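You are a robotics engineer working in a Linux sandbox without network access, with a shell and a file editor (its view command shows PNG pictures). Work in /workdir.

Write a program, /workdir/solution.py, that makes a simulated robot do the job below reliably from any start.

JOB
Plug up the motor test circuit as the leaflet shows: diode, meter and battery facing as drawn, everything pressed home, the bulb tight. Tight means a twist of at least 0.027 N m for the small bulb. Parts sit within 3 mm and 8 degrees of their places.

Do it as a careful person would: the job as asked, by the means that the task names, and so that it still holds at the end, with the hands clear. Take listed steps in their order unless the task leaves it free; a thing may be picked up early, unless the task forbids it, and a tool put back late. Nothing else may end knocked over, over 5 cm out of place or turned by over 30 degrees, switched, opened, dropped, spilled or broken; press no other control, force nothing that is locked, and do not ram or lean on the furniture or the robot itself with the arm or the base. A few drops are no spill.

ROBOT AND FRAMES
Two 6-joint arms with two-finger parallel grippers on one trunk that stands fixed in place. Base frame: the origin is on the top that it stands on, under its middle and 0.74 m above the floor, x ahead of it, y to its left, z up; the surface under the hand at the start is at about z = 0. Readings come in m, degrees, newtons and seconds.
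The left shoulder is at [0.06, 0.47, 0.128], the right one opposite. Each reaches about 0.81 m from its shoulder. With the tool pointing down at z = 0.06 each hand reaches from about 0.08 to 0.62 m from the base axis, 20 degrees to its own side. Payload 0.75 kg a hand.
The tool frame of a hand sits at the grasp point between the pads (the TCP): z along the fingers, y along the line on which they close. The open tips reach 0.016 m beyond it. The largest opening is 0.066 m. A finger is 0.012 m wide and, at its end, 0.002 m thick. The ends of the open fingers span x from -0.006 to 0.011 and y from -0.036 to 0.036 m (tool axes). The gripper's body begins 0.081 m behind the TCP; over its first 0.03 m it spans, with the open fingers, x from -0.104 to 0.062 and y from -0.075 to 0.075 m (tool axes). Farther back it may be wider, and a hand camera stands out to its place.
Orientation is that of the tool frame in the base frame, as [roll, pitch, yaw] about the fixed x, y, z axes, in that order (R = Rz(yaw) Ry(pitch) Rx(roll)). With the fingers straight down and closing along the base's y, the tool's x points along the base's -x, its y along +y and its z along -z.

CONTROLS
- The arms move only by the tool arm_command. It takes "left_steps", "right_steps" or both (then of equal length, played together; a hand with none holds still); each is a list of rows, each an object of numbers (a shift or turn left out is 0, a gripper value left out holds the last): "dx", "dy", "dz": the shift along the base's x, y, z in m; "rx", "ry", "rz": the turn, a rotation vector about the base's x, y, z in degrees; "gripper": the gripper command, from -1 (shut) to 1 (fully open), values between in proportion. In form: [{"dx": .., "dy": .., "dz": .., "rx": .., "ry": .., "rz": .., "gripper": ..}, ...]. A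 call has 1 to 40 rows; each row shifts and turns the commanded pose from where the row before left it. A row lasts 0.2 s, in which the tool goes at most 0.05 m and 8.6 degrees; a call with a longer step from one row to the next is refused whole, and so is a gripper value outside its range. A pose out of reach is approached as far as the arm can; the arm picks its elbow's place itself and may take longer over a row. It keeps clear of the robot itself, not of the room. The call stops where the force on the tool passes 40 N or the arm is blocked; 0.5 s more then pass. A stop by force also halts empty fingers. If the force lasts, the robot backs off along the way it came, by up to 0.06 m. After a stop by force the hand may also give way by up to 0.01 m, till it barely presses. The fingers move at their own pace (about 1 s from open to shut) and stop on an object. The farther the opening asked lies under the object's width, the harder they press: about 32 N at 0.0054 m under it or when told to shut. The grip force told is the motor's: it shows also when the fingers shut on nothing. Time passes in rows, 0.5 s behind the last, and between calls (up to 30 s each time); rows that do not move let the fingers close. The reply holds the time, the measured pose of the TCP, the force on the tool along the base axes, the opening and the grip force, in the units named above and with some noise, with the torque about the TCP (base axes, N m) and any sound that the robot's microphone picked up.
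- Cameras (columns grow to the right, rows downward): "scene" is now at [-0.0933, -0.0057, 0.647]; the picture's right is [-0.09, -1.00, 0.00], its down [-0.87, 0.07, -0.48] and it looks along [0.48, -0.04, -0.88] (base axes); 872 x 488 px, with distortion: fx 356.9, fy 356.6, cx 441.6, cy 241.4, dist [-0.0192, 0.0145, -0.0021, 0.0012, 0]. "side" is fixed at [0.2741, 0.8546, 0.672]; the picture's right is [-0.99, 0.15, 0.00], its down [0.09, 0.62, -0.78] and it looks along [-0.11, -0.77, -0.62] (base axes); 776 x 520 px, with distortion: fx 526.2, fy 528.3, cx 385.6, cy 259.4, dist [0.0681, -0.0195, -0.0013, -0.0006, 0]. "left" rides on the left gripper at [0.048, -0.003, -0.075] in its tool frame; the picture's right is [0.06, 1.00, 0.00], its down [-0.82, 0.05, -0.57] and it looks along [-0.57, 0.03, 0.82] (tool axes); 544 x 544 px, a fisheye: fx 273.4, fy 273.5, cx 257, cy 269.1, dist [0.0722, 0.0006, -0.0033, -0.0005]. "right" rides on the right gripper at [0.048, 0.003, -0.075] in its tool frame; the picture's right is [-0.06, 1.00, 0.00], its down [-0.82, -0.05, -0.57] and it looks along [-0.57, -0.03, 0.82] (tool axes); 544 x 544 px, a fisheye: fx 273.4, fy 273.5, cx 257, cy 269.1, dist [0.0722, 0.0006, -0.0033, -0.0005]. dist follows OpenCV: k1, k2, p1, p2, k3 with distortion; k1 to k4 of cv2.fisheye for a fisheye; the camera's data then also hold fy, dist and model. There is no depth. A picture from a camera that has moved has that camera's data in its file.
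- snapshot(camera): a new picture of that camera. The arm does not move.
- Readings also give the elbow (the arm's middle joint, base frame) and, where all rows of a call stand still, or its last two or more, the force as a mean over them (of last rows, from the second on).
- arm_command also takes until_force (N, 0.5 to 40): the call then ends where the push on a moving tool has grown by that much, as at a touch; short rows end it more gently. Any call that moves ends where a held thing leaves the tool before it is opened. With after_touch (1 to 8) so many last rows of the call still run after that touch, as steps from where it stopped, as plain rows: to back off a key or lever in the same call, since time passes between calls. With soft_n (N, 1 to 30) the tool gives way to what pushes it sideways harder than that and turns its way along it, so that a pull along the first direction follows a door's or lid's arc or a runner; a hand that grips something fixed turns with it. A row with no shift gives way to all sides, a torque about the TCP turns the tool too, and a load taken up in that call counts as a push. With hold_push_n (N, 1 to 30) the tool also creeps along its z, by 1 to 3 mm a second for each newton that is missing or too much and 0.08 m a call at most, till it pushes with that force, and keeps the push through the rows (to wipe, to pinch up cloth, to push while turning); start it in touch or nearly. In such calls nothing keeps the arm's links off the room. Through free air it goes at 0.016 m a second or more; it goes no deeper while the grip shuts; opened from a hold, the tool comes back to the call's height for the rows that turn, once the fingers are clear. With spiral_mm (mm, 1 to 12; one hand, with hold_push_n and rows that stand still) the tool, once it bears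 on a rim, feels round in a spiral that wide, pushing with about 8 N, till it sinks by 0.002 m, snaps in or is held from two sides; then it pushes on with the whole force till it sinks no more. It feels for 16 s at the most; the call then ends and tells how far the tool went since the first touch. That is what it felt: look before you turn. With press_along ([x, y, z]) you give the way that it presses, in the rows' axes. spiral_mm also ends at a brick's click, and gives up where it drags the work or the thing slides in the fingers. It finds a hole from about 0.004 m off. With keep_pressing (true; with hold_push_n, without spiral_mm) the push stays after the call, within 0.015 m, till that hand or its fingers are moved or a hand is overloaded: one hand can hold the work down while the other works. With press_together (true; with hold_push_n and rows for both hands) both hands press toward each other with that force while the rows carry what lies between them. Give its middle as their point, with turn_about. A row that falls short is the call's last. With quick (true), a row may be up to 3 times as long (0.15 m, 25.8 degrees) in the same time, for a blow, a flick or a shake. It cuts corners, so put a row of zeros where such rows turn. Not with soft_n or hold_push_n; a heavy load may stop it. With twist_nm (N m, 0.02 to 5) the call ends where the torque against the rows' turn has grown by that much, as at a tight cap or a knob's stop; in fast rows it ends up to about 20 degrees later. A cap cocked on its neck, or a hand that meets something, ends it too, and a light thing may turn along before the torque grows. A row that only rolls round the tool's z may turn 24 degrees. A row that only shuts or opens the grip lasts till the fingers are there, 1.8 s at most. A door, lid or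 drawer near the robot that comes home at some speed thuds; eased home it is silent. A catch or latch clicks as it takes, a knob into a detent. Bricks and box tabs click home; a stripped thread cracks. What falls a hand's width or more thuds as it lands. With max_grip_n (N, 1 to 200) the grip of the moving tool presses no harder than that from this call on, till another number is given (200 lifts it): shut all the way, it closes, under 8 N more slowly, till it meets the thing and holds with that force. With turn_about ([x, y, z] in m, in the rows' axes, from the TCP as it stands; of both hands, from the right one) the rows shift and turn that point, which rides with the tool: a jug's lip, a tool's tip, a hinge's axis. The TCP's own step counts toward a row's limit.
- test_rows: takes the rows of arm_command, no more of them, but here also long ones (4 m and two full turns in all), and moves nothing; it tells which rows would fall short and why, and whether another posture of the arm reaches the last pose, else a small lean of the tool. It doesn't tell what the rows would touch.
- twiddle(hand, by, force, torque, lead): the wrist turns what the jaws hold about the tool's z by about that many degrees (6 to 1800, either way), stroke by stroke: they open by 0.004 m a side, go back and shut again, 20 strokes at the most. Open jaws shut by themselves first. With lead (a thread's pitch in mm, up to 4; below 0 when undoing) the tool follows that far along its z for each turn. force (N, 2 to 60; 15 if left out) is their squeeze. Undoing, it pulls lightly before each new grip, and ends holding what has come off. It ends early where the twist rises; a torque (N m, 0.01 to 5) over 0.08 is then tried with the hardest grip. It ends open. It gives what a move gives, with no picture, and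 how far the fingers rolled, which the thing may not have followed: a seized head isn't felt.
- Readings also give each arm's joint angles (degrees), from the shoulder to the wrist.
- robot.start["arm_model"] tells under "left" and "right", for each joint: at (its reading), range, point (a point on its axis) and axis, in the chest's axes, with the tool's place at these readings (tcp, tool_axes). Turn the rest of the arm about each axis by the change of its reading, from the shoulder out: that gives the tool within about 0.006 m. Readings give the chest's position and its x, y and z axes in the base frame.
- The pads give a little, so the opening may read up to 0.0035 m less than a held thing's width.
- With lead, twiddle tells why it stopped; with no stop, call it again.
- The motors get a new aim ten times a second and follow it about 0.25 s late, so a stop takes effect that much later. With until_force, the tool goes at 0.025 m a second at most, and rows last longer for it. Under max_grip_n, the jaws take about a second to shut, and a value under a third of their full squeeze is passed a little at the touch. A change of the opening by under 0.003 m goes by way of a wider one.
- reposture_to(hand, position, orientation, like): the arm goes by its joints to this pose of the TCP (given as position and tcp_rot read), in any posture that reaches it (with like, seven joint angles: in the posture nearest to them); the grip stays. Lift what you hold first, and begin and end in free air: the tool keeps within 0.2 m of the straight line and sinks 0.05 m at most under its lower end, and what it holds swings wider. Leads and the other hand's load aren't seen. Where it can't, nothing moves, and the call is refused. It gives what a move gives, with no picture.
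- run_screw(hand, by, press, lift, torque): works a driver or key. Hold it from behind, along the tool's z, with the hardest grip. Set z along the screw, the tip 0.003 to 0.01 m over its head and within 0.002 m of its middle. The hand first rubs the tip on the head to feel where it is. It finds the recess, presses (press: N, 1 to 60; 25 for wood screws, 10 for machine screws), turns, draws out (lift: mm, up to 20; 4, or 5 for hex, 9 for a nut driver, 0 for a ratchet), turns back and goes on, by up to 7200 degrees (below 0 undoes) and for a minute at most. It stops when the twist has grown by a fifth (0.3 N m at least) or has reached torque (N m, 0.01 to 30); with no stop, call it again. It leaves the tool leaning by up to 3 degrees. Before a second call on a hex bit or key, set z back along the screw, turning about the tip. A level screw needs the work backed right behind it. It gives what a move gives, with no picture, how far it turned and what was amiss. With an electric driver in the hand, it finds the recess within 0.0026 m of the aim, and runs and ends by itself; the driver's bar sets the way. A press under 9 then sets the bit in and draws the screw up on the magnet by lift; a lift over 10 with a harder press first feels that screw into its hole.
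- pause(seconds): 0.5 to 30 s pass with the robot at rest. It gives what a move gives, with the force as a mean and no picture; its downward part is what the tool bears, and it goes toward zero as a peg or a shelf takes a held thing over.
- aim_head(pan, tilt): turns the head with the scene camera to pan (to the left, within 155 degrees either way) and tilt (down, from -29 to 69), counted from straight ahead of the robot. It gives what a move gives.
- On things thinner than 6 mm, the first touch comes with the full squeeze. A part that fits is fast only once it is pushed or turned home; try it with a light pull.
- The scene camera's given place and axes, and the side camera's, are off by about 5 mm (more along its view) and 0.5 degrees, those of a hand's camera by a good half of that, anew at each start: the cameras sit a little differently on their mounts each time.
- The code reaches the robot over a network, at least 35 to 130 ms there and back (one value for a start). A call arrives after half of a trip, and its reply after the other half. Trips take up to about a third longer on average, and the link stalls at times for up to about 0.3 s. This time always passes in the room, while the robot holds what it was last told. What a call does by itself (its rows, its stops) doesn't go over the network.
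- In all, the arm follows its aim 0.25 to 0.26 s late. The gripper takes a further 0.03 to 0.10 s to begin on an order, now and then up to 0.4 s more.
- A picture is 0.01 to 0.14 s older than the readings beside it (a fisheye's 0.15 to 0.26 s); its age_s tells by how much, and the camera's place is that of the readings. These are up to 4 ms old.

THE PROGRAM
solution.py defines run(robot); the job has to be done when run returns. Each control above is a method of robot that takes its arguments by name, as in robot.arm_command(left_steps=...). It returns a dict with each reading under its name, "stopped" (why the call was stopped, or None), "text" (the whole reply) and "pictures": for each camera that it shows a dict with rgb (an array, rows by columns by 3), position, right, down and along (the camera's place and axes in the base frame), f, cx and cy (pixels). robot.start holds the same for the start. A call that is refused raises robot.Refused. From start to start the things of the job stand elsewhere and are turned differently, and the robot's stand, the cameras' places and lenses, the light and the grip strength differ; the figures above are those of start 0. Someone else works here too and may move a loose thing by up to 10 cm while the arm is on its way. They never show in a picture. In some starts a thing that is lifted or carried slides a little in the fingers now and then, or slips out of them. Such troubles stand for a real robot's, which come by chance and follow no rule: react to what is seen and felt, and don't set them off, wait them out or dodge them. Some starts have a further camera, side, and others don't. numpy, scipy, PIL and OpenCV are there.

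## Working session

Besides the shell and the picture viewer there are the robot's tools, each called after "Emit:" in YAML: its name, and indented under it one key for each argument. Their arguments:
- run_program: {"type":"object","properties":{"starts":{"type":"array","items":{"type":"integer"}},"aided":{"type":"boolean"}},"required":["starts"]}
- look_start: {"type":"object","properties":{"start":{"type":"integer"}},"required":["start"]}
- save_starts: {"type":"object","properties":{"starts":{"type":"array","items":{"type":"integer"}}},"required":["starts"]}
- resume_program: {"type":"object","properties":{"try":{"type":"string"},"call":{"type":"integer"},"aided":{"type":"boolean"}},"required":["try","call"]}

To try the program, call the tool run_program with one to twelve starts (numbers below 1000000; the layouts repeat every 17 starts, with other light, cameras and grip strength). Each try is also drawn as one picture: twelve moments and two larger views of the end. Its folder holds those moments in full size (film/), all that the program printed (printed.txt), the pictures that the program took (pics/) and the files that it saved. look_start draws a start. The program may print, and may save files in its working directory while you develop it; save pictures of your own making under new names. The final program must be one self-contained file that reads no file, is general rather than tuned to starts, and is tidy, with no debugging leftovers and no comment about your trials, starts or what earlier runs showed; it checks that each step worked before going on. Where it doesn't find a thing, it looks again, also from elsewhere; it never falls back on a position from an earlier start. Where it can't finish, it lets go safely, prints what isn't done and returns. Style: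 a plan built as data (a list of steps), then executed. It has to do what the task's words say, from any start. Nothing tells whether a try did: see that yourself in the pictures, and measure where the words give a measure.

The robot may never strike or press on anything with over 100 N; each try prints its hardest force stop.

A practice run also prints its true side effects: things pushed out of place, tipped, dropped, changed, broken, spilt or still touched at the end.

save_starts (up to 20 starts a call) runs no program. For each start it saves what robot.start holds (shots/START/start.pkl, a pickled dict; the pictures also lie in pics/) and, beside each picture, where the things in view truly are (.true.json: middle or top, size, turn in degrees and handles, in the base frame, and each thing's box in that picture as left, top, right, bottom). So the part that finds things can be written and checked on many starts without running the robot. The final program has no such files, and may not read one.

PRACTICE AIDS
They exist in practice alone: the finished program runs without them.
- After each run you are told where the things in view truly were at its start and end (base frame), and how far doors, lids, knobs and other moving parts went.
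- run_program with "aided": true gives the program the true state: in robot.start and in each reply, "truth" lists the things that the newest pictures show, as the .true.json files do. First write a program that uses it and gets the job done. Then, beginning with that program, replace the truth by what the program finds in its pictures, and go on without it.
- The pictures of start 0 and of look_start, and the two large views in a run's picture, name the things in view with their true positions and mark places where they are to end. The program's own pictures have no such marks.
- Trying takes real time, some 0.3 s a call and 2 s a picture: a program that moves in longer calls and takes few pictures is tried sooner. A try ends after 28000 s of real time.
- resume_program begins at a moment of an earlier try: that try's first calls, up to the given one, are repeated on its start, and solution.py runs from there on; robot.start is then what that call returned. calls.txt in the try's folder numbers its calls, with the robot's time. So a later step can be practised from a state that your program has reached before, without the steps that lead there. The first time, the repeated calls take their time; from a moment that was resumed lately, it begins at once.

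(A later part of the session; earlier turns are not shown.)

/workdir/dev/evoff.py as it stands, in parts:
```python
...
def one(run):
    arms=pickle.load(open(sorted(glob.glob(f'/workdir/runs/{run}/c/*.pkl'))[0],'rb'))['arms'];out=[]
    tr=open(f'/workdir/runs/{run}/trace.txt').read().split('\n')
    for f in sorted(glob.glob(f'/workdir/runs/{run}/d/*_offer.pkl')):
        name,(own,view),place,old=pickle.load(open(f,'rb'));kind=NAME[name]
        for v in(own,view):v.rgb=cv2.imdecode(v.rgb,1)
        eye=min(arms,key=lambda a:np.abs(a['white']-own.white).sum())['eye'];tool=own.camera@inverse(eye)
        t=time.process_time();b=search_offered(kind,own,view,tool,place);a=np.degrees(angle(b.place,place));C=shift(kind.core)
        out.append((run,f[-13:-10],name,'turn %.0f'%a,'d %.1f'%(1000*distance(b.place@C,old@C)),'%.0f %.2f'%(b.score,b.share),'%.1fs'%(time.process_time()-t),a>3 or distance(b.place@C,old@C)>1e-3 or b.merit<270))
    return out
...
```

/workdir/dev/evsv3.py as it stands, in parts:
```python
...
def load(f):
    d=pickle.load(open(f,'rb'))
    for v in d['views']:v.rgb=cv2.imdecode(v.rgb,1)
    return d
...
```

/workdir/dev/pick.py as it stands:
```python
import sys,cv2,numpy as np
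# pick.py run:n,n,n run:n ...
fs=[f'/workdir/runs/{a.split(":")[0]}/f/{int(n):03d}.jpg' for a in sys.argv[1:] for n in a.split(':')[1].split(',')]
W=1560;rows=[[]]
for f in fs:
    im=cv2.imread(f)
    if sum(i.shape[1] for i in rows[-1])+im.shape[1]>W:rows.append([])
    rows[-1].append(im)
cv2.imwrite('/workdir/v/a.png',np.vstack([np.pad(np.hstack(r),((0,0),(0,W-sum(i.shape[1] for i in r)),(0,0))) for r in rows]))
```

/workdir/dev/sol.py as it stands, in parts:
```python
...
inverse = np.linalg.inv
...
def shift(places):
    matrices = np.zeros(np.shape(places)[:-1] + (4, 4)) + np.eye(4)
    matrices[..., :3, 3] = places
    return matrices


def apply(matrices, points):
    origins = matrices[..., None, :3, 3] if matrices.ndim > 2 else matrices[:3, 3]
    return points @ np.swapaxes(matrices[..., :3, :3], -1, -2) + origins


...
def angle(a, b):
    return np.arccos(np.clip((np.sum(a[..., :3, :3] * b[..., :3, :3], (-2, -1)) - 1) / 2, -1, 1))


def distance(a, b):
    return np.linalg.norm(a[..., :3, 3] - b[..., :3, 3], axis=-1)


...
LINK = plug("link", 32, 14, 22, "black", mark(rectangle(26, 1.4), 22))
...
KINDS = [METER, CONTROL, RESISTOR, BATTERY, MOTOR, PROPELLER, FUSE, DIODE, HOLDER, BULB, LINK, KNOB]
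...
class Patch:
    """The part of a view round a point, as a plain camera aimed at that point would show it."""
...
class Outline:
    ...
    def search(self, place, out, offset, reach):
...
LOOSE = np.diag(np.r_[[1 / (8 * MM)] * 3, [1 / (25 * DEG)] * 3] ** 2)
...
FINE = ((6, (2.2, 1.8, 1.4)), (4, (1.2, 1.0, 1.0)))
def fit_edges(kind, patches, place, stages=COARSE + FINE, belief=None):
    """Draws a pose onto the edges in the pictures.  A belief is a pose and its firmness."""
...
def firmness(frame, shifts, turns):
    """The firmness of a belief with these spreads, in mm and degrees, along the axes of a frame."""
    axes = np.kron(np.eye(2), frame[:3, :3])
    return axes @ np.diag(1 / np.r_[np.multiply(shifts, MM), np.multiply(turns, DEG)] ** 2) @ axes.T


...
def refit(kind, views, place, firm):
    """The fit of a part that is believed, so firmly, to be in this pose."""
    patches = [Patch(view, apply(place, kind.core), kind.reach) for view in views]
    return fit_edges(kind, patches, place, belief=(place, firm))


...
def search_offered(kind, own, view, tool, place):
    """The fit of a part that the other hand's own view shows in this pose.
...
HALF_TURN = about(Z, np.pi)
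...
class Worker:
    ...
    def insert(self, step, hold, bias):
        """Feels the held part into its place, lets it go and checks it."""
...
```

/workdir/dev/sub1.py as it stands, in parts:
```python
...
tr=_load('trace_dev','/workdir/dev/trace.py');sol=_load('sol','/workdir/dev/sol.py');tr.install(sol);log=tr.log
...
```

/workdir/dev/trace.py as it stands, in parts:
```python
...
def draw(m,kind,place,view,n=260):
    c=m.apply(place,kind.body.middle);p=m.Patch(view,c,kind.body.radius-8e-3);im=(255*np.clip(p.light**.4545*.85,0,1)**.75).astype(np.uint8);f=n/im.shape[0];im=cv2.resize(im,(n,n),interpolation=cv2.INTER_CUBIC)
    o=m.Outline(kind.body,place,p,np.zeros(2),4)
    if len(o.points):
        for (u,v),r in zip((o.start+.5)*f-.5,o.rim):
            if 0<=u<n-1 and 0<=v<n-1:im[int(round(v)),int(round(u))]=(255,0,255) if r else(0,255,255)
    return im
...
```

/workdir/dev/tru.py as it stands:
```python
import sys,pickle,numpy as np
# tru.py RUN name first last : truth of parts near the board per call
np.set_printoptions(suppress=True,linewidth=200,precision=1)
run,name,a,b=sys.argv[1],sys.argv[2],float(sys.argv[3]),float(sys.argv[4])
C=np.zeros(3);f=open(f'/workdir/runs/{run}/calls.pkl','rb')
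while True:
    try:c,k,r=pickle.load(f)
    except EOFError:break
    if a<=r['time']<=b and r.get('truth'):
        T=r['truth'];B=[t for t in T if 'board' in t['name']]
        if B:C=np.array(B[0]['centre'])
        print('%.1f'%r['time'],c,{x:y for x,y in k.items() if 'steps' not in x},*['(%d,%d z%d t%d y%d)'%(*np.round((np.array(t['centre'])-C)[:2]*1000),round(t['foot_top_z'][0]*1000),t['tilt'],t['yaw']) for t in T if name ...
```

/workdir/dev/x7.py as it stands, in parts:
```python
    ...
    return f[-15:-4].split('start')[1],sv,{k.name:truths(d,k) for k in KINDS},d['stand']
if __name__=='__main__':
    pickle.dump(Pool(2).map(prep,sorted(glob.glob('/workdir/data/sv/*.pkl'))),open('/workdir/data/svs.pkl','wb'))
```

```bash
cd /workdir; for r in 34:1058 35:134 35:174 35:187 35:809 36:744 44:564; do s=${r%:*}; n=${r#*:}; echo "== $r"; sed -n $((n-10)),$((n))p runs/025_start$s/trace.txt | grep -v "registered\|refit\|search" | cut -c1-170 | tail -9; done
```

```text
== 34:1058
976 1648.8  offered #203 motor moved [ 6.6 -6.5  8.3] [-0.7  0.1 -0.4] score 203 share 0.64
977 1651.3   glide left 32 err [-5.3 -3.3  7.2] [-1.4  0.4 -0.4] dq [0.4, -0.39, -0.16, 1.4, -0.24, -0.29]
978 1652.5   glide left 10 err [-5.5 -2.7  6. ] [-0.9  0.8 -0. ] dq [0.49, -0.33, -0.26, 0.78, 0.03, 0.69]
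979 1653.7   glide left 9 err [-5.4 -2.6  5.2] [-0.7 -0.1 -0.6] dq [0.6, -0.34, -0.22, 0.39, -0.05, -0.05]
980 1654.8   glide left 8 err [-4.2 -2.4  4.4] [-0.6 -0.3 -0.4] dq [0.58, -0.3, -0.17, 0.09, -0.26, 0.01]
981 1655.6   glide left 7 err [-2.3 -0.7  3.8] [-0.5 -0.3 -0.2] dq [0.25, -0.36, -0.05, 0.09, -0.15, -0.03]
982 1655.6  offered #204 motor moved [ 6.1 -3.4  7.4] [ 0.2 -0.4 -0.3] score 159 share 0.60
983 1657.7   glide left 16 err [ 4.3  4.9 11.4] [-1.  -0.8  0.5] dq [-0.78, -1.07, -0.36, -0.0, 0.26, -0.13]
983 1657.7 SETBACK the left hand is held up
== 35:134
128 226.6   spread left 66.0 -> 66.0 moved [-0.  -0.  -0.1] [0.5 0.3 0.2]
129 229.3   follow left 3 q [  68.  -16.  132.    8.   48. -117.] err [-0.8 -0.5 -1.6] [ 0.1 -0.2  0.1]
131 232.3   follow left 1 q [  85.    2.  112.  -16.   74. -149.] err [ 1.4  0.9 -0.6] [ 0.1  0.1 -0.1]
132 232.3 ===== set_in link 0 3 cpu 55 wall 513
132 232.3  route link 126 644 cost 4.6 l/w32/l44/c0.2+1.8/g6.5 r/w14/l85/c0.1+0.0/g5.0 r/w14/l0/c0.1+0.0/g6.5
133 237.9   follow right 1 q [ -9. -27. 106.   3.  97.  -9.] err [-0.8  0.6 -0.4] [ 0.   0.1 -0. ]
135 247.6    ! arm_command ["left hand out of reach, approached as far as the arm can: row 1 (row 1: the arm would meet the robot's body; short by 0.028 m and 0.0 degrees
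135 247.6 SETBACK the left arm was stopped: out of reach
== 35:174
163 293.3   glide left 10 err [-0.3 -0.5  1. ] [ 0.1 -0.   0.1] dq [0.1, 0.04, -0.34, -0.48, 0.21, 0.59]
164 294.4   glide left 9 err [ 2.  -0.6 -1. ] [-0.2 -0.3  0.1] dq [-0.08, 0.26, -0.22, -0.02, -0.32, -0.2]
165 295.4   glide left 4 err [ 0.1  1.2 -1.6] [0.2 0.2 0.2] dq [-0.04, -0.09, 0.39, -0.06, -0.08, 0.19]
166 296.1   glide left 2 err [-0.2 -1.  -0.5] [-0.3 -0.1 -0.4] dq [-0.03, 0.23, -0.21, 0.56, -0.0, -0.8]
167 296.8   glide left 1 err [-0.4  0.3 -2.6] [0.3 0.3 0. ] dq [0.01, 0.24, -0.11, -0.13, 0.22, 0.27]
168 297.6   glide left 3 err [-0.6  0.3 -2. ] [0.3 0.2 0.1] dq [0.06, 0.13, -0.01, -0.27, 0.14, 0.41]
169 298.7   glide left 2 err [2.1 0.  3.3] [-0.5 -0.4 -0. ] dq [-0.17, -0.23, 0.02, 0.28, -0.23, -0.53]
170 299.5   glide left 4 err [-1.3 -1.3  3.4] [-0.4 -0.1 -0. ] dq [0.15, -0.27, 0.04, 0.11, -0.17, 0.04]
170 299.5 SETBACK the left hand is held up
== 35:187
173 302.1   glide left 5 err [-1.5  0.6  0.3] [ 0.5  0.3 -0.3] dq [0.04, 0.1, -0.49, -0.35, 0.98, 0.44]
174 303.3   glide left 8 err [ 0.5 -1.6  3.2] [-0.6 -0.2  0.1] dq [0.03, -0.08, -0.2, 0.19, -0.33, -0.08]
175 304.4   glide left 7 err [-1.1  0.4 -1.5] [-0.1  0.1  0.1] dq [0.07, -0.21, 0.73, 0.3, -0.55, -0.2]
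176 305.2   glide left 2 err [-0.4  0.7  1.5] [ 0.2 -0.1 -0.1] dq [0.04, -0.21, 0.01, -0.44, 0.28, 0.3]
177 305.9   glide left 2 err [0.8 0.4 1.7] [ 0.  -0.1 -0.1] dq [-0.11, -0.02, -0.31, -0.09, 0.39, -0.02]
178 306.6   glide left 2 err [ 0.3  0.3 -3.9] [-0.4  0.   0.1] dq [-0.08, -0.02, 0.97, 0.96, -1.06, -1.03]
179 307.4   glide left 4 err [-0.5  1.  -2.1] [0.4 0.5 0.3] dq [0.01, 0.06, 0.1, -0.24, 0.24, 0.64]
180 308.1   glide left 2 err [-0.4 -2.3  5.5] [-0.5 -0.3 -0. ] dq [0.15, -0.09, -0.68, -0.22, 0.12, 0.34]
180 308.1 SETBACK the left hand is held up
== 35:809
686 1187.5   glide left 7 err [1.4 0.3 0.5] [ 0.  -0.3 -0. ] dq [-0.03, 0.0, -0.09, -0.3, -0.04, -0.05]
687 1188.7   glide left 9 err [-1.3  1.4 -3.8] [ 0.3  0.2 -0.1] dq [0.04, -0.19, 1.1, -0.01, -0.53, -0.04]
688 1189.5   glide left 2 err [ 0. -1.  3.] [-0.4 -0.  -0. ] dq [-0.01, -0.1, -0.38, 0.16, 0.15, -0.02]
689 1190.2   glide left 3 err [ 1.4  0.1 -0.1] [ 0.  -0.1 -0. ] dq [-0.09, 0.21, -0.38, -0.12, 0.13, -0.1]
690 1190.9   glide left 1 err [-0.6  0.3 -2.4] [0.1 0.2 0. ] dq [0.01, 0.07, 0.34, 0.09, -0.2, 0.02]
691 1191.7   glide left 3 err [ 0.3 -1.5  6.9] [-0.4 -0.1 -0. ] dq [0.02, 0.07, -1.45, 0.07, 1.0, -0.0]
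692 1192.8   glide left 7 err [-0.4  0.9 -4.1] [ 0.2 -0.  -0.1] dq [0.04, -0.09, 0.96, -0.13, -0.68, -0.04]
693 1193.7   glide left 4 err [-0.9  0.8 -3.1] [0.1 0.2 0.2] dq [0.01, -0.14, 0.86, 0.1, -0.52, 0.22]
693 1193.7 SETBACK the left hand is held up
== 36:744
606 1127.5   glide right 10 err [-0.1  0.   3. ] [ 0.  -0.  -0.1] dq [0.01, 0.0, -0.58, -0.02, 0.56, 0.11]
607 1129.0   glide right 11 err [0.7 0.8 0.9] [ 0.1 -0.2  0.1] dq [0.02, 0.1, -0.35, -0.12, 0.06, -0.07]
608 1129.9   glide right 5 err [ 0.9 -1.3 -1.7] [-0.1  0.1 -0.2] dq [-0.18, -0.02, 0.35, 0.07, -0.18, 0.06]
609 1130.8   glide right 2 err [-0.4  0.3  2.4] [ 0.1  0.  -0. ] dq [0.03, -0.07, -0.35, 0.07, 0.35, 0.04]
610 1131.7   glide right 2 err [ 2.  -0.3 -1.6] [-0.1  0.   0.3] dq [-0.2, 0.28, -0.2, 0.0, -0.03, -0.47]
611 1132.5   glide right 3 err [ 0.7 -1.8 -3.6] [-0.5  0.2 -0.4] dq [-0.15, 0.25, 0.25, -0.04, 0.07, 0.2]
612 1133.4   glide right 4 err [ 0.4 -0.3 -2.3] [-0.2  0.1 -0.1] dq [-0.05, 0.2, 0.08, -0.01, -0.08, 0.09]
613 1134.3   glide right 2 err [-3.   1.9  2. ] [0.5 0.  0.3] dq [0.3, -0.39, 0.3, 0.24, -0.3, 0.02]
613 1134.3 SETBACK the right hand is held up
== 44:564
524 908.8   follow right 2 q [ 68.  -8. 105.   3.  37.  -8.] err [0.1 0.1 0.7] [-0.2  0.5 -0.1]
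525 908.8  inhand #104 meter True  moved(tool) [-0.  -0.5  0.1] [-0.9  0.5 -0.9] score 446 share 0.95 alt [-0.  -0.5  0.2] [-1.   0.6 -1. ] +1 sure 40
526 913.1   follow left 1 q [57.  9. 78. 36. 65. 35.] err [-2.8 -0.4 -2.1] [ 0.1  0.  -0.1]
527 914.1   spread left 44.0 -> 44.1 moved [ 0. -1.  1.] [-0.   0.1  0.2]
528 914.1  offered #105 meter moved [-3.  -5.   5.4] [-0.9 -0.1 -0.1] score 294 share 0.76
529 916.2   glide left 29 err [0.4 0.1 2. ] [ 0.2  0.1 -0.1] dq [-0.07, 0.19, -0.73, -0.2, 0.71, 0.35]
530 916.2  offered #106 meter moved [-2.7 -4.8  5.5] [-0.9 -0.2 -0. ] score 291 share 0.77
531 918.1   glide left 16 err [5.3 4.1 7.1] [-0.9 -0.5  0.5] dq [-0.77, -0.9, 0.27, 0.29, -0.21, -0.55]
531 918.1 SETBACK the left hand is held up
```

```bash
cd /workdir; python3 dev/pick.py 025_start34:202,203,204 025_start44:104,105,106 025_start44:98,99,100,101,102,103; sed -n 505,680p runs/025_start44/trace.txt | grep -v "registered\|glide\|follow\|refit" | cut -c1-190
```

```text
483 835.5   shut left 200.0 -> 45.1 moved [ 0.4  0.1 -0.2] [0. 0. 0.]
485 837.5  inhand #95 meter True SLID moved(tool) [-0.5  0.   0.1] [179.3  -1.5  -0.1] score 482 share 0.99 alt [-0.6 -0.   0.2] [-0.7  0.2 -1. ] -12 sure 10
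485 837.5  route meter 1 404 cost 2.5 l/w46/l0/c0.0+0.0/g5.0 r/w34/l45/c0.1+0.0/g5.0 r/w34/l15/c0.1+0.2/g6.5
487 843.4  inhand #96 meter True  moved(tool) [ 0.4  0.2 -0.5] [ 0.2 -1.3  0.5] score 411 share 0.95 alt [ 0.5  0.2 -0.6] [ 0.2 -1.7  0.4] +0 sure 30
489 848.4   spread right 44.0 -> 44.4 moved [-0.  -0.3  0.3] [0.6 1.4 0.6]
490 848.4  offered #97 meter moved [-1.1  4.2  5.9] [ 0.5  0.2 -0.8] score 255 share 0.74
492 850.5  offered #98 meter moved [-1.1  3.8  6. ] [ 1.1  0.6 -0.8] score 247 share 0.74
500 860.2   shut right 200.0 -> 32.5 moved [-0.2 -0.3  3.3] [-1.   0.5  0.4]
501 861.1   spread left 56.1 -> 56.0 moved [-1.6 -3.1  2.8] [-18.   12.1   5.5]
503 863.1  inhand #99 meter False SLID moved(tool) [0. 0. 0.] [-0.  0.  0.] score -258 share 0.13 alt [-11.6   0.5   3.9] [ 1.  40.9  0.4] +463 sure 41
507 876.7   bear right 2 {} - went [ 0.5  0.1 -5.5] [-0.  -0.1 -0. ] open 23.1 part z 21.4
508 877.7   spread right 35.1 -> 35.0 moved [-0.1 -0.  -0. ] [-0.7  0.3 -1.4]
509 879.5 SETBACK it is not in the hand as it was
510 881.4   spread right 66.0 -> 66.1 moved [-0.1 -0.  -0.1] [ 0.7 -0.1  0.7]
514 886.8  search #100 meter at [  48.5 -480.    17.2] tilt 90 score 382 share 0.77 cpu 1.4
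514 886.8  route meter 156 404 cost 2.6 r/w46/l0/c0.2+0.0/g6.5 l/w34/l45/c0.1+0.0/g5.0 l/w34/l0/c0.1+0.0/g6.5
516 894.8   spread right 59.0 -> 59.2 moved [-0.1 -0.   0.1] [-0.2 -0.1 -1.2]
521 900.7   shut right 200.0 -> 45.1 moved [-0.1 -0.  -0. ] [ 0.6 -0.1 -0.2]
523 902.7  inhand #103 meter True SLID moved(tool) [-0.1  0.1 -0. ] [-178.9   -0.9   -1.7] score 465 share 0.97 alt [-0.5  0.1  0.6] [1.  1.5 0.7] -30 sure 21
523 902.7  route meter 1 404 cost 2.4 r/w46/l0/c0.0+0.0/g5.0 l/w34/l44/c0.1+0.0/g5.0 l/w34/l0/c0.1+0.0/g6.5
525 908.8  inhand #104 meter True  moved(tool) [-0.  -0.5  0.1] [-0.9  0.5 -0.9] score 446 share 0.95 alt [-0.  -0.5  0.2] [-1.   0.6 -1. ] +1 sure 40
527 914.1   spread left 44.0 -> 44.1 moved [ 0. -1.  1.] [-0.   0.1  0.2]
528 914.1  offered #105 meter moved [-3.  -5.   5.4] [-0.9 -0.1 -0.1] score 294 share 0.76
530 916.2  offered #106 meter moved [-2.7 -4.8  5.5] [-0.9 -0.2 -0. ] score 291 share 0.77
531 918.1 SETBACK the left hand is held up
532 918.9   spread left 50.4 -> 50.4 moved [-1.2 -1.4 -0.1] [-0.4  0.8 -2.1]
534 920.5  inhand #107 meter True  moved(tool) [-0.  -0.5  0.1] [-1.1  0.5 -1. ] score 433 share 0.92 alt [-0.  -0.5  0.2] [-1.3  0.6 -1.1] -2 sure 60
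534 920.5  route meter 1 404 cost 2.4 r/w46/l44/c0.0+0.0/g5.0 l/w34/l47/c0.1+0.0/g5.0 l/w34/l0/c0.1+0.0/g6.5
537 926.9  inhand #108 meter True  moved(tool) [-0.2 -0.5  0.6] [-0.4  1.  -1.1] score 443 share 0.91 alt [-0.2 -0.5  0.8] [-0.4  1.2 -1. ] +2 sure 79
539 931.9   spread left 44.0 -> 44.4 moved [-0.5 -0.9  0.7] [0.1 0.2 0.2]
540 931.9  offered #109 meter moved [-2.8 -5.   5.8] [-0.6  0.1 -0.1] score 301 share 0.74
542 934.2  offered #110 meter moved [-2.7 -4.7  6.5] [-0.7  0.  -0.3] score 263 share 0.72
550 943.7   shut left 200.0 -> 33.3 moved [2.  0.9 0.5] [ 1.  -1.4  1.8]
551 945.1   spread right 56.1 -> 56.3 moved [-17.   -9.4   3.7] [-3.3  3.6  2. ]
553 947.1  inhand #111 meter False SLID moved(tool) [0. 0. 0.] [ 0. -0. -0.] score -249 share 0.15 alt [-8.2  0.7  0.5] [-0.2 52.4  2. ] +344 sure 100
557 959.9   bear left 2 {} - went [ 0.2 -0.2 -0.9] [ 0.  -0.1  0. ] open 23.1 part z 25.1
558 960.9   spread left 35.1 -> 35.0 moved [-0.3  0.2 -0.9] [-0.  -0.   0.1]
559 962.6 SETBACK it is not in the hand as it was
560 964.4   spread left 66.0 -> 66.1 moved [ 0.9 -0.8  1.1] [-0.1  0.   0.1]
564 969.7  search #112 meter at [ 68.4 435.7  17.2] tilt 90 score 508 share 0.90 cpu 1.3
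564 969.7  route meter 199 404 cost 2.7 l/w46/l0/c0.2+0.0/g6.5 r/w34/l45/c0.1+0.0/g5.0 r/w34/l15/c0.1+0.2/g6.5
566 975.9   spread left 59.0 -> 59.2 moved [-0.2 -0.  -0.8] [-0.  -0.   0.1]
571 981.9   shut left 200.0 -> 45.1 moved [ 0.  -0.1  0. ] [-0.  -0.   0.1]
573 983.9  inhand #115 meter True  moved(tool) [-0.3 -0.1  0.1] [-1.  -0.5 -0.5] score 483 share 0.98 alt [-0.3 -0.1  0. ] [-1.1 -0.7 -0.5] -5 sure 20
575 989.7  inhand #116 meter True  moved(tool) [-0.   0.2 -0.2] [-0.7 -0.9 -0.2] score 407 share 0.92 alt [-0.   0.2 -0.3] [-0.7 -1.1 -0.2] -5 sure 36
577 994.3   spread right 44.0 -> 44.1 moved [-0.  -0.1  0.1] [0.8 1.4 0.6]
578 994.3  offered #117 meter moved [-1.4  5.1  4.5] [ 0.5  0.4 -0.6] score 278 share 0.71
580 996.6  offered #118 meter moved [-0.3 -1.5  0.5] [ 0.3  0.6 -0.1] score 275 share 0.77
587 1005.3   shut right 200.0 -> 0.0 moved [-4.4 -0.9 -1.8] [ 2.8 -0.5  9. ]
587 1005.3 SETBACK the fingers missed it
588 1007.6   spread right 44.1 -> 44.1 moved [ 2.6 -1.1  2.5] [ 1.8 -0.5  0.9]
593 1022.1   bear left 2 {} - went [-0.6  0.2 -8.1] [ 0.  -0.  -0.1] open 45.1 part z 20.0
594 1023.0   spread left 57.1 -> 57.0 moved [-0.2  0.  -0.2] [-0.1  0.  -0.1]
596 1026.3   spread left 66.0 -> 66.1 moved [0.4 0.  0.7] [-0.2  0.  -0. ]
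600 1031.4  search #119 meter at [ 65.  430.6  17. ] tilt 91 score 515 share 0.91 cpu 1.2
600 1031.4  route meter 203 404 cost 2.7 l/w46/l0/c0.2+0.0/g6.5 r/w34/l45/c0.1+0.0/g5.0 r/w34/l15/c0.1+0.2/g6.5
602 1036.6   spread left 59.0 -> 59.2 moved [ 0.2  0.1 -0.9] [-0.1  0.2 -0.1]
607 1042.4   shut left 200.0 -> 45.1 moved [-0.1 -0.2 -0.4] [0. 0. 0.]
609 1044.4  inhand #122 meter True  moved(tool) [ 0.3 -0.1 -0. ] [-0.7  0.1 -0.4] score 508 share 0.98 alt [ 0.3 -0.1 -0.1] [-0.6  0.1 -0.4] -8 sure 12
611 1049.2  inhand #123 meter True  moved(tool) [ 0.6  0.2 -0.4] [ 0.7 -1.4  0.8] score 413 share 0.95 alt [ 0.7  0.2 -0.7] [ 0.6 -1.8  0.7] -4 sure 13
613 1053.6   spread right 44.0 -> 44.1 moved [-0.  -0.2  0.1] [ 0.   0.2 -0. ]
614 1053.6  offered #124 meter moved [-1.2  4.9  5.2] [ 0.4 -0.  -0.3] score 271 share 0.74
616 1055.8  offered #125 meter moved [-1.4  3.4  6.5] [ 1.3  0.6 -0.4] score 227 share 0.73
624 1065.5   shut right 200.0 -> 33.9 moved [-0.4  0.4  2.2] [ 0.4 -0.7  0.5]
625 1066.5    ! arm_command ['heard: thud', 'stopped in row 1 (right hand): the held thing left the tool; the commanded pose is now the measured one']
626 1067.3   spread left 56.1 -> 56.0 moved [ 0.3 -2.2  2.2] [-14.7   9.6   5.2]
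628 1069.2  inhand #126 meter False SLID moved(tool) [0. 0. 0.] [ 0.  0. -0.] score -106 share 0.13 alt [-9.   0.2 -3.9] [-0.5 -0.6  1.5] +167 sure 15
628 1069.2 SETBACK it is not in the hand as it was
629 1071.7   spread right 66.0 -> 65.5 moved [-0.2  0.7  0.1] [0.  0.1 0.1]
634 1080.8  search #127 meter at [-72.3  -9.9  59.1] tilt 90 score -319 share 0.24 cpu 1.1
634 1080.8  leads meter 1 (-196,16):222 cpu 0.2
635 1083.3   spread right 66.0 -> 65.5 moved [-0.2  0.1  0.1] [-0.2 -0.3  0. ]
```

View /workdir/v/a.png

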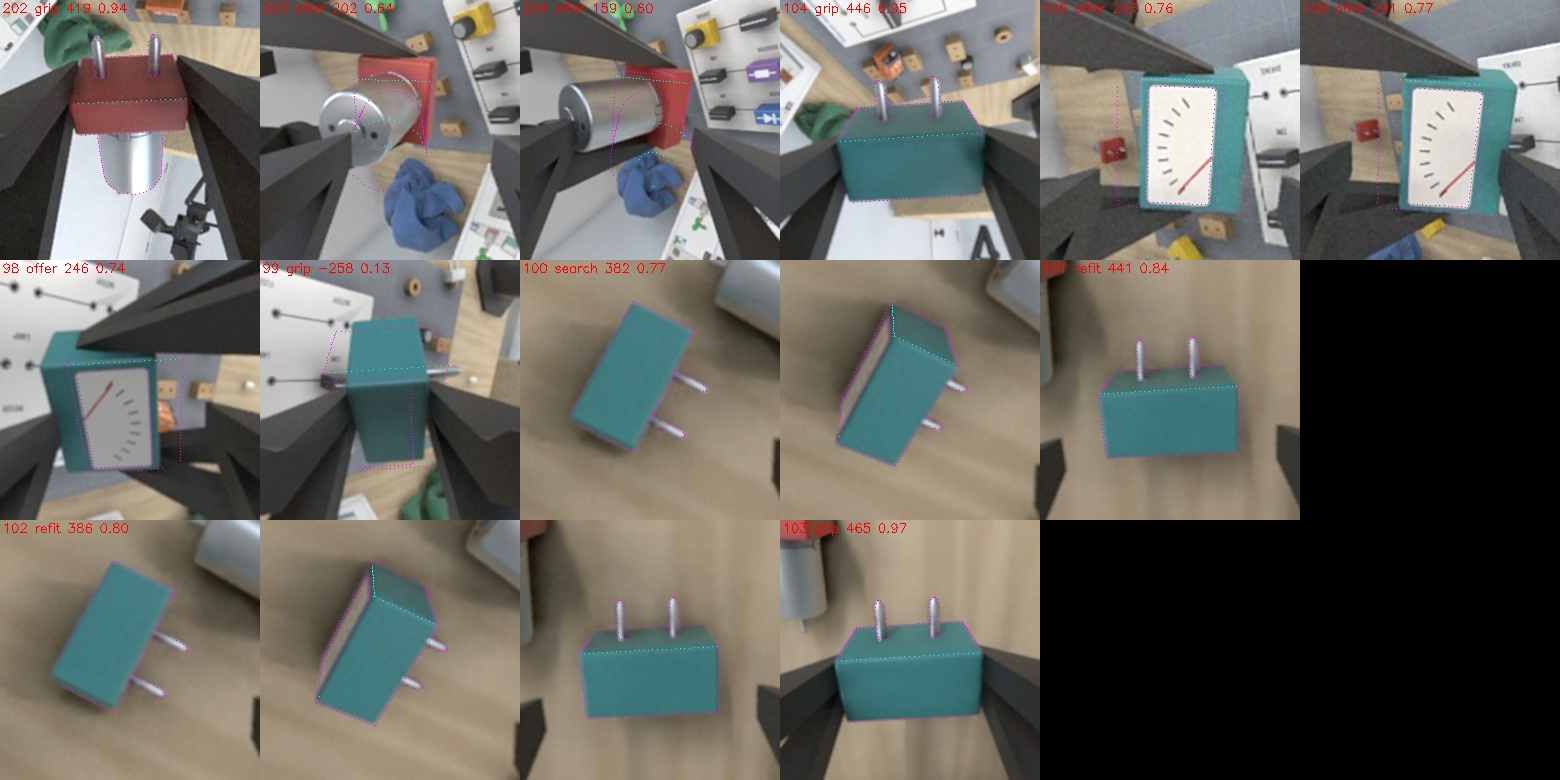

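```bash
cd /workdir/dev; grep -h "offered" ../runs/02[25]_start*/trace.txt | python3 -c "
import sys,re,numpy as np,collections
D=collections.defaultdict(list)
for l in sys.stdin:
    m=re.search(r'offered #\d+ (.*) moved \[(.*?)\] \[(.*?)\] score (\S+) share (\S+)',l);D[m[1]].append((np.linalg.norm(np.array(m[2].split(),float)),float(m[4]),float(m[5])))
for k,v in D.items():
    v=np.array(v);o=np.argsort(-v[:,0])[:7];print(k,len(v),'median %.1f score %.0f share %.2f'%tuple(np.median(v,0)),*['%.1f/%d/%.2f'%tuple(v[i]) for i in o])
"; cat > x9.py <<'E'
import os;os.environ['OPENBLAS_NUM_THREADS']='1'
import sys,glob,pickle,time
sys.path.insert(0,'/workdir/dev')
import sol,trace as tr;from sol import *
np.set_printoptions(suppress=True,linewidth=200,precision=1)
NAME={k.name:k for k in KINDS}
run='025_start34';arms=pickle.load(open(sorted(glob.glob(f'/workdir/runs/{run}/c/*.pkl'))[0],'rb'))['arms'];I=[]
for n in(203,204):
    name,(own,view),place,old=pickle.load(open(f'/workdir/runs/{run}/d/{n}_offer.pkl','rb'));kind=NAME[name]
    for v in(own,view):v.rgb=cv2.imdecode(v.rgb,1)
    eye=min(arms,key=lambda a:np.abs(a['white']-own.white).sum())['eye'];tool=own.camera@inverse(eye)
    f=refit(kind,[own,view],place,firmness(tool,[2.5]*3,(1,1,1)));print(f.score,f.share,(f.place-place)[:3,3]*1000)
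    I.append(np.hstack([tr.draw(sol,kind,p,view,400) for p in(place,f.place,old)]))
cv2.imwrite('/workdir/v/a.png',np.vstack(I)[:,:,::-1])
E
python3 x9.py;  sed -n 1030,1048p ../runs/025_start34/trace.txt | cut -c1-200 | grep -v glide
```

```text
link 171 median 2.0 score 213 share 0.92 11.0/71/0.57 10.6/43/0.60 10.1/50/0.60 8.7/44/0.59 8.0/51/0.58 5.8/190/0.92 5.7/168/0.89
diode 76 median 1.9 score 266 share 0.92 4.9/222/0.81 3.8/217/0.80 3.5/240/0.79 3.3/259/0.90 3.2/267/0.90 3.0/212/0.79 2.9/264/0.94
resistor 40 median 2.3 score 268 share 0.92 4.7/252/0.84 4.6/272/0.89 3.9/267/0.88 3.9/283/0.90 3.8/269/0.91 3.8/262/0.88 3.8/248/0.85
meter 26 median 3.1 score 298 share 0.79 10.0/235/0.71 8.5/263/0.72 8.2/301/0.74 7.9/294/0.76 7.8/291/0.77 7.5/227/0.73 7.3/255/0.74
bulb holder 32 median 1.7 score 148 share 0.88 2.9/128/0.88 2.9/186/0.86 2.8/147/0.87 2.7/155/0.88 2.6/132/0.88 2.2/119/0.84 2.2/133/0.87
fuse 26 median 1.6 score 258 share 0.91 3.3/266/0.90 2.7/254/0.90 2.4/281/0.93 2.2/258/0.87 2.1/250/0.91 2.0/266/0.91 1.8/245/0.88
motor 38 median 2.3 score 280 share 0.89 12.4/203/0.64 10.2/159/0.60 6.9/279/0.83 5.8/256/0.86 5.6/326/0.90 4.3/285/0.83 3.6/322/0.83
battery 24 median 1.9 score 316 share 0.80 3.3/262/0.78 3.2/271/0.78 3.0/300/0.84 2.9/245/0.76 2.4/273/0.81 2.2/288/0.81 2.2/367/0.79
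speed control 14 median 1.9 score 308 share 0.92 4.0/309/0.92 3.6/309/0.92 3.5/201/0.84 2.7/257/0.91 2.5/315/0.89 2.4/330/0.95 2.0/316/0.96
knob 4 median 0.9 score 142 share 0.96 1.6/144/0.94 1.4/142/0.95 0.5/129/0.97 0.1/142/0.98
bulb 2 median 3.3 score 77 share 0.96 4.3/82/0.94 2.4/72/0.98
144.43299405513022 0.6095281342236251 [-0.3  0.2  0.8]
130.53208211494405 0.6309451406757959 [ 0.1 -0.2 -0. ]
962 1622.3   registered 2 [-0.4  0.6 -0.5]
962 1622.3  refit #198 knob moved [ 0.9 -0.6 -0.7] [0.8 0.1 0.3] score 125 share 0.90
962 1622.3  TRUTH board [0.341, -0.001, 0.024] -90.0 link(-56,-35 z22 t0 y90) meter(56,109 z22 t0 y-90) holder(0,36 z22 t0 y90) link(0,109 z22 t1 y90) fuse(-56,37 z22 t0 y-90) diode(56,-36 z22 t2 y-90
962 1622.3 ===== set_in motor 0 1 cpu 189 wall 2824
962 1622.3  route motor 133 992 cost 3.0 r/w38/l5/c0.2+0.0/g6.5 l/w34/l47/c0.5+0.0/g5.0 l/w34/l0/c0.5+0.0/g6.5
963 1631.5   follow right 2 q [ 34.  12. 102.  -5.  66. -77.] err [-0.8 -0.   1.9] [-0.2 -0.2 -0.1]
964 1632.8   spread right 51.0 -> 50.6 moved [ 0.   0.1 -0. ] [-0.  -0.1 -0.1]
965 1632.8  refit #199 motor moved [ 0.1  0.9 -0.4] [-0.3 -0.5  0.1] score 600 share 0.93
965 1632.8  refit #200 motor moved [-0.   0.8 -0.9] [-0.5 -0.7  0.2] score 502 share 0.88
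969 1638.2   shut right 200.0 -> 37.0 moved [0. 0. 0.] [-0.2 -0.3  0.1]
971 1640.2   registered 5 [-1.1  0.1 -1.1]
971 1640.2  inhand #201 motor True  moved(tool) [ 0.3 -0.3 -1.5] [-1.6 -0.1 -0.1] score 449 share 0.89 alt [ 0.3 -0.3 -1.6] [-1.6 -0.1 -0.1] -2 sure 0
972 1643.9   follow right 2 q [ 69.   3.  94. -18.  37.   0.] err [ 2.1 -0.2 -1. ] [-0.6  0.  -0.4]
973 1643.9  inhand #202 motor True  moved(tool) [ 0.3 -0.5 -1.4] [-1.2 -0.4 -0.5] score 420 share 0.94 alt [ 0.3 -0.6 -1.4] [-1.3 -0.5 -0.6] -8 sure 0
974 1647.8   follow left 1 q [49. -2. 92. 36. 54. 12.] err [6.5 4.  0.2] [ 0.1 -0.2  0.2]
```

View /workdir/v/a.png

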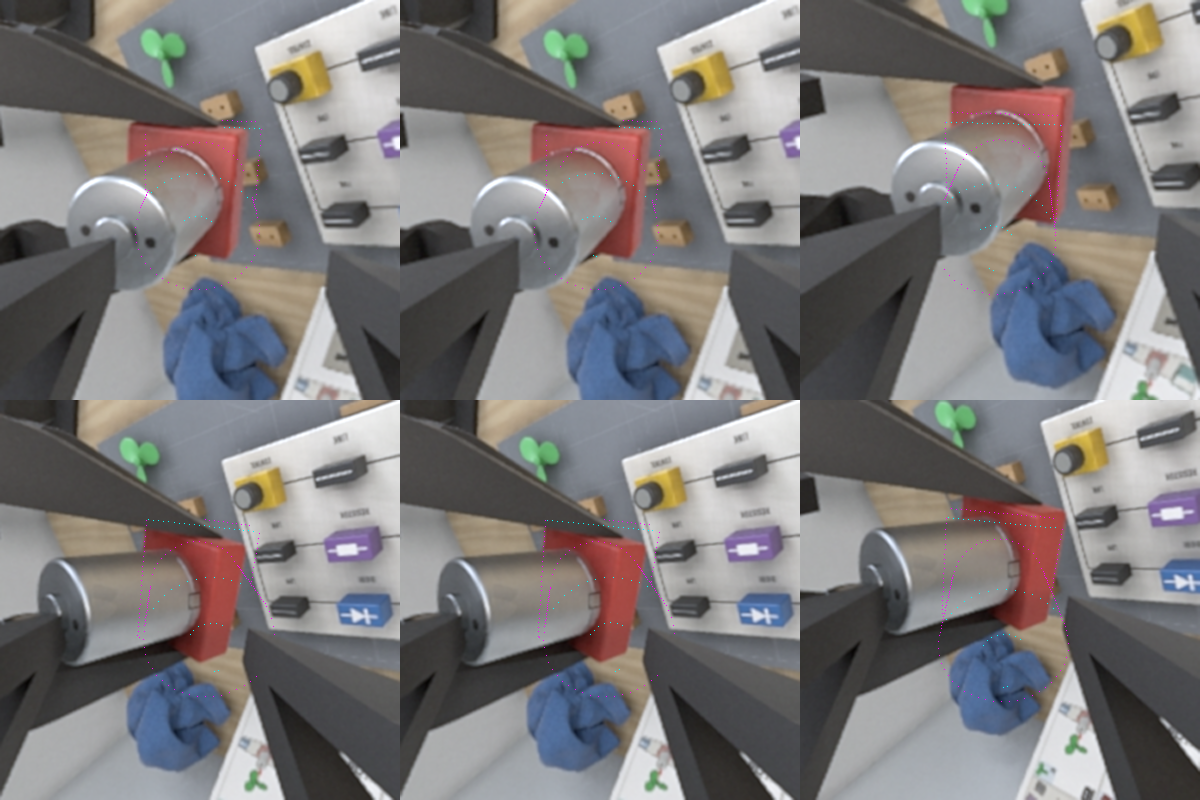

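```bash
cd /workdir/dev; cat > evoff2.py <<'E'
import os;os.environ['OPENBLAS_NUM_THREADS']='1'
import sys,glob,pickle,time
sys.path.insert(0,'/workdir/dev')
import sol;from sol import *
NAME={k.name:k for k in KINDS}
from multiprocessing import Pool
def one(run):
    arms=pickle.load(open(sorted(glob.glob(f'{run}/c/*.pkl'))[0],'rb'))['arms'];out=[]
    for f in sorted(glob.glob(f'{run}/d/*_offer.pkl')):
        name,(own,view),place,old=pickle.load(open(f,'rb'));kind=NAME[name]
        for v in(own,view):v.rgb=cv2.imdecode(v.rgb,1)
        eye=min(arms,key=lambda a:np.abs(a['white']-own.white).sum())['eye'];tool=own.camera@inverse(eye);C=shift(kind.core)
        bs=[search_offered(kind,own,view,tool,place@h) for h in([np.eye(4),HALF_TURN] if kind.symmetry==1 else [np.eye(4)])];b=max(bs,key=lambda b:b.score)
        a=fit_edges(kind,[Patch(view,apply(b.place,kind.core),kind.reach)],b.place,FINE[1:],(b.place,LOOSE*1e4))
        out.append((name,run[-11:].replace('_start','s')[-6:]+':'+f[-13:-10],1000*distance(b.place@C,place@C),b.score,b.share,a.score,a.share,bs[0].score-bs[-1].score,np.degrees(min(angle(b.place,place),angle(b.place,place@HALF_TURN)))))
    return out
if __name__=='__main__':
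    R=sum(Pool(2).map(one,sorted(glob.glob('/workdir/runs/02[25]_start*/'))and [r[:-1] for r in sorted(glob.glob('/workdir/runs/02[25]_start*/')) if glob.glob(r+'c/*.pkl')]),[]);pickle.dump(R,open('/workdir/data/off.pkl','wb'))
    for k in KINDS:
        r=sorted([x for x in R if x[0]==k.name],key=lambda x:x[5]+250*x[6])
        if r:print(k.name,len(r),*['%s d%.0f both %d/%.2f alone %d/%.2f t%d |'%(x[1],*x[2:7],x[8]) for x in r[:7 if k is LINK else 3]])
        if r and k.symmetry==1:print('   lead',*['%d'%x[7] for x in sorted(r,key=lambda x:x[7])])
E
time python3 evoff2.py
```

```text
meter 26 025s34:103 d3 both 356/0.91 alone 260/0.94 t1 | 025s34:102 d3 both 370/0.91 alone 298/0.93 t1 | 025s44:125 d3 both 368/0.93 alone 389/0.93 t0 |
   lead -191 -177 -165 -160 -158 -154 -150 -148 -142 -141 -141 -141 -136 -136 95 95 99 108 160 166 182 193 197 203 221 316
speed control 14 025s35:110 d3 both 200/0.84 alone 148/0.79 t1 | 025s35:114 d2 both 244/0.92 alone 201/0.85 t0 | 025s35:115 d1 both 265/0.92 alone 223/0.88 t0 |
resistor 40 022s14:118 d4 both 248/0.85 alone 153/0.81 t1 | 022s14:119 d5 both 252/0.84 alone 175/0.81 t0 | 022s12:082 d2 both 242/0.88 alone 195/0.86 t0 |
battery 24 022s12:157 d2 both 281/0.80 alone 84/0.68 t0 | /022s5:165 d3 both 270/0.78 alone 95/0.69 t0 | 022s12:158 d2 both 288/0.81 alone 105/0.70 t0 |
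   lead 80 87 87 90 90 93 94 95 95 96 98 99 102 102 103 104 110 112 115 119 139 141 143 157
motor 38 025s34:204 d10 both 159/0.60 alone -91/0.26 t0 | 025s34:203 d12 both 202/0.64 alone 11/0.31 t0 | 025s43:131 d2 both 258/0.90 alone 108/0.83 t0 |
fuse 26 022s12:118 d2 both 259/0.90 alone 210/0.87 t0 | 022s16:132 d2 both 245/0.88 alone 211/0.89 t0 | 022s16:133 d2 both 251/0.88 alone 227/0.91 t0 |
diode 76 022s14:105 d2 both 222/0.93 alone 185/0.85 t0 | 022s12:067 d2 both 215/0.89 alone 222/0.79 t1 | 022s14:104 d2 both 237/0.91 alone 215/0.86 t0 |
   lead -91 -81 -80 -79 -79 -68 -66 -65 -64 -64 -60 -58 -55 -53 -52 -45 -23 -21 -13 -12 -1 0 1 5 35 36 37 37 39 40 43 54 54 54 57 58 58 59 59 60 60 62 63 66 66 67 67 68 72 73 75 75 75 75 76 76 77 78 78 78 78 78 79 79 83 84 86 89 92 95 95 95 101 102 103 108
bulb holder 32 025s49:108 d1 both 111/0.80 alone 47/0.63 t0 | 025s41:080 d2 both 130/0.84 alone 87/0.77 t0 | 022s14:134 d2 both 118/0.84 alone 81/0.81 t0 |
bulb 2 025s41:098 d2 both 71/0.98 alone 120/1.00 t0 | 025s41:099 d4 both 82/0.94 alone 139/0.96 t0 |
link 171 025s49:071 d1 both 125/0.89 alone 93/0.74 t1 | 025s45:044 d1 both 176/0.92 alone 77/0.86 t0 | 025s49:072 d1 both 117/0.89 alone 92/0.80 t0 | 025s45:043 d1 both 168/0.91 alone 76/0.87 t0 | 025s37:057 d4 both 164/0.90 alone 90/0.85 t1 | 025s37:056 d3 both 168/0.88 alone 98/0.83 t1 | 025s50:048 d2 both 123/0.83 alone 115/0.80 t1 |
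knob 4 025s37:157 d0 both 128/0.97 alone 114/0.96 t0 | 025s37:158 d0 both 141/0.98 alone 134/0.96 t0 | 025s34:195 d1 both 141/0.95 alone 154/0.94 t1 |
real	2m26.967s
user	4m21.488s
sys	0m2.885s
```

```bash
cd /workdir; for r in 49:248:12 49:289:12 38:731:16 41:445:16 37:758:55; do IFS=: read s n k <<< $r; echo "== $r"; sed -n $((n-k)),$((n))p runs/025_start$s/trace.txt | grep -v "registered\|glide\|follow\|spread" | cut -c1-180; done; python3 dev/tru.py 025_start49 link 372 402 | cut -c1-150 | tail -8
```

```text
== 49:248:12
215 390.5    ! arm_command ['the right went: [-0.0009, -0.0007, -0.0006]']
215 390.5   bear right 22 {'spiral_mm': 3.0} - went [-0.8 -0.2 -2.1] [0.7 0.3 0.1] open 31.1 part z 43.8
216 391.4    ! arm_command ["stopped in row 1 (right hand): the force on the tool changed by as much as was asked; the commanded pose now lies on the row's line, as far along as th
217 391.4  inhand #43 link True  moved(tool) [-0.7 -0.5  0.5] [ 0.   0.  -0.4] score 190 share 0.99 alt [-0.7 -0.3  0.5] [ 0.1  0.  -0.3] -14 sure 0
220 394.8  refit #44 link moved [-0.4 -0.   0.1] [ 0.2 -1.2 -0.3] score -200 share 0.16
225 400.1  refit #45 link moved [ 1.1  0.1 -0.5] [ 4.3 -7.2 -1. ] score -166 share 0.31
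225 400.1 SETBACK it does not sit in its place
== 49:289:12
248 453.0    ! arm_command ['the right went: [0.0014, -0.0075, -0.0011]']
248 453.0   bear right 22 {'spiral_mm': 4.0} - went [ 1.3 -7.1 -8.5] [ 1.5 -0.4 -0.1] open 31.1 part z 36.9
249 453.8    ! arm_command ["stopped in row 1 (right hand): the force on the tool changed by as much as was asked; the commanded pose now lies on the row's line, as far along as th
250 453.8  inhand #53 link True  moved(tool) [ 0.2 -0.8 -3.1] [-0.4  0.4  0.5] score 90 share 0.63 alt [ 0.6 -1.1 -3.9] [0.7 0.2 0.8] -23 sure 0
253 456.9  refit #54 link moved [-0.7  0.1  1.8] [ 0.2 -1.8 -1.3] score -174 share 0.16
258 462.2  refit #55 link moved [-0.8 -2.3 -1.1] [-1.2 -1.3  0.1] score -130 share 0.28
258 462.2 SETBACK it does not sit in its place
== 38:731:16
595 1094.0   shut right 200.0 -> 48.0 moved [-0.   0.   0.1] [ 0.1  0.7 -0.2]
597 1096.0  inhand #129 propeller True  moved(tool) [-0.  -0.2 -0.9] [-1.6  0.7  5. ] score 409 share 0.93 alt [-0.  -0.3 -0.9] [-1.6  1.   5. ] +5 sure 0
599 1101.2  inhand #130 propeller True SLID moved(tool) [-0.5  1.6  2.5] [0.8 5.4 7.7] score 249 share 0.70 alt [-0.5  1.6  2.5] [0.8 5.4 7.7] +8 sure 0
599 1101.2  route propeller 1 699 cost 0.1 r/w49/l1/c0.0+0.0/g5.0 r/w49/l5/c0.0+0.1/g6.5
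601 1103.8  inhand #131 propeller False SLID moved(tool) [0. 0. 0.] [ 0.  0. -0.] score 235 share 0.68 alt [ 0.8 -0.1  0. ] [ 0.   8.9 -1.9] +191 sure 0
604 1114.2   bear right 2 {} - went [ 0.4  0.1 -7.6] [ 0.  -0.1  0.1] open 44.5 part z 7.8
606 1118.3 SETBACK it is not in the hand as it was
== 41:445:16
365 674.9   shut right 200.0 -> 18.9 moved [-0.2  0.1  0.4] [-0.6  0.2  0.5]
368 678.1  inhand #81 bulb holder True  moved(tool) [ 0.  -0.1  0.6] [ 1.1 -0.1  0.4] score 68 share 0.77 alt [ 0.  -0.2  0.6] [ 2.2 -1.   0.6] +15 sure 0
371 687.0  inhand #82 bulb holder False  moved(tool) [ 0.  -0.1  0.6] [ 1.1 -0.1  0.4] score 3 share 0.55 alt [-1.2  0.4  2.1] [-2.3 -1.8  0.3] +55 sure 0
374 696.9   bear right 2 {} - went [ 0.   0.  -8.5] [0. 0. 0.] open 18.9 part z 19.1
376 699.9 SETBACK it is not in the hand as it was
== 37:758:55
616 1101.9  TRUTH board [0.341, -0.001, 0.024] -90.0 link(0,108 z22 t0 y-90) meter(56,108 z22 t0 y-90) holder(0,36 z22 t0 y-90) link(0,-107 z22 t0 y-90) diode(56,-36 z22 t0 y-90) l
616 1101.9 ===== set_in speed control 2 3 cpu 121 wall 1952
616 1101.9  route speed control 348 730 cost 0.2 r/w36/l0/c0.2+0.0/g6.5 r/w36/l0/c0.2+0.0/g6.5
619 1108.3  refit #128 speed control moved [-1.1  0.8 -0.2] [-0.4  0.2  2. ] score -256 share 0.36
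619 1108.3 SETBACK it is not where it was
624 1116.2  search #129 speed control at [ 110.4 -342.9   41.6] tilt 93 score -166 share 0.26 cpu 1.3
624 1116.2  leads speed control 1 (124,-324):336 cpu 0.5
629 1124.5  search #130 speed control at [ 123.7 -323.9   26.7] tilt 90 score 369 share 0.86 cpu 1.3
629 1124.5  route speed control 0 730 cost inf 
635 1138.9   bear right 2 {} - went [34.7 -0.4 -5.6] [ 0.4 -0.4 -0.1] open 0.0 tool [ 161.5 -324.1   57.1]
636 1140.7 SETBACK there was no good way to its place from where it lay
641 1149.0  search #131 speed control at [ 152.4 -324.2   21.9] tilt 90 score 383 share 0.90 cpu 0.9
641 1149.0  route speed control 0 730 cost inf 
647 1165.8   bear right 2 {} - went [ 30.4   1.3 -16.6] [-0.3  0.4 -0. ] open 0.0 tool [ 184.4 -321.1   44.5]
648 1167.7 SETBACK there was no good way to its place from where it lay
653 1177.0  search #132 speed control at [ 169.  -324.4   15.1] tilt 90 score -150 share 0.26 cpu 1.1
653 1177.0  leads speed control 1 (154,-324):199 cpu 0.3
658 1184.5  search #133 speed control at [ 152.6 -323.9   22. ] tilt 91 score 382 share 0.85 cpu 1.0
658 1184.5  route speed control 0 730 cost inf 
664 1199.9   bear right 2 {} - went [ 31.    0.6 -14.5] [-0.3  0.5 -0. ] open 0.0 tool [ 186.3 -323.1   46.4]
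665 1201.8 SETBACK there was no good way to its place from where it lay
390.5 arm_command {'hold_push_n': 22, 'press_along': [0, 0, -1], 'spiral_mm': 3.0} (0,108 z22 t0 y90) (134,337 z12 t90 y115) (56,-107 z22 t0 y90) (-2,
391.4 arm_command {'until_force': 0.5} (0,108 z22 t0 y90) (134,337 z12 t90 y115) (56,-107 z22 t0 y90) (-3,-106 z35 t8 y90)
393.1 arm_command {} (0,108 z22 t0 y90) (134,337 z12 t90 y115) (56,-107 z22 t0 y90) (15,-106 z36 t90 y90)
394.8 arm_command {} (0,108 z22 t0 y90) (134,337 z12 t90 y115) (56,-107 z22 t0 y90) (15,-106 z36 t90 y90)
396.1 arm_command {} (0,108 z22 t0 y90) (134,337 z12 t90 y115) (56,-107 z22 t0 y90) (15,-106 z36 t90 y90)
397.4 arm_command {} (0,108 z22 t0 y90) (134,337 z12 t90 y115) (56,-107 z22 t0 y90) (15,-106 z36 t90 y90)
400.1 arm_command {} (0,108 z22 t0 y90) (134,337 z12 t90 y115) (56,-107 z22 t0 y90) (15,-106 z36 t90 y90)
401.4 arm_command {} (0,108 z22 t0 y90) (134,337 z12 t90 y115) (56,-107 z22 t0 y90) (15,-106 z36 t90 y90)
```

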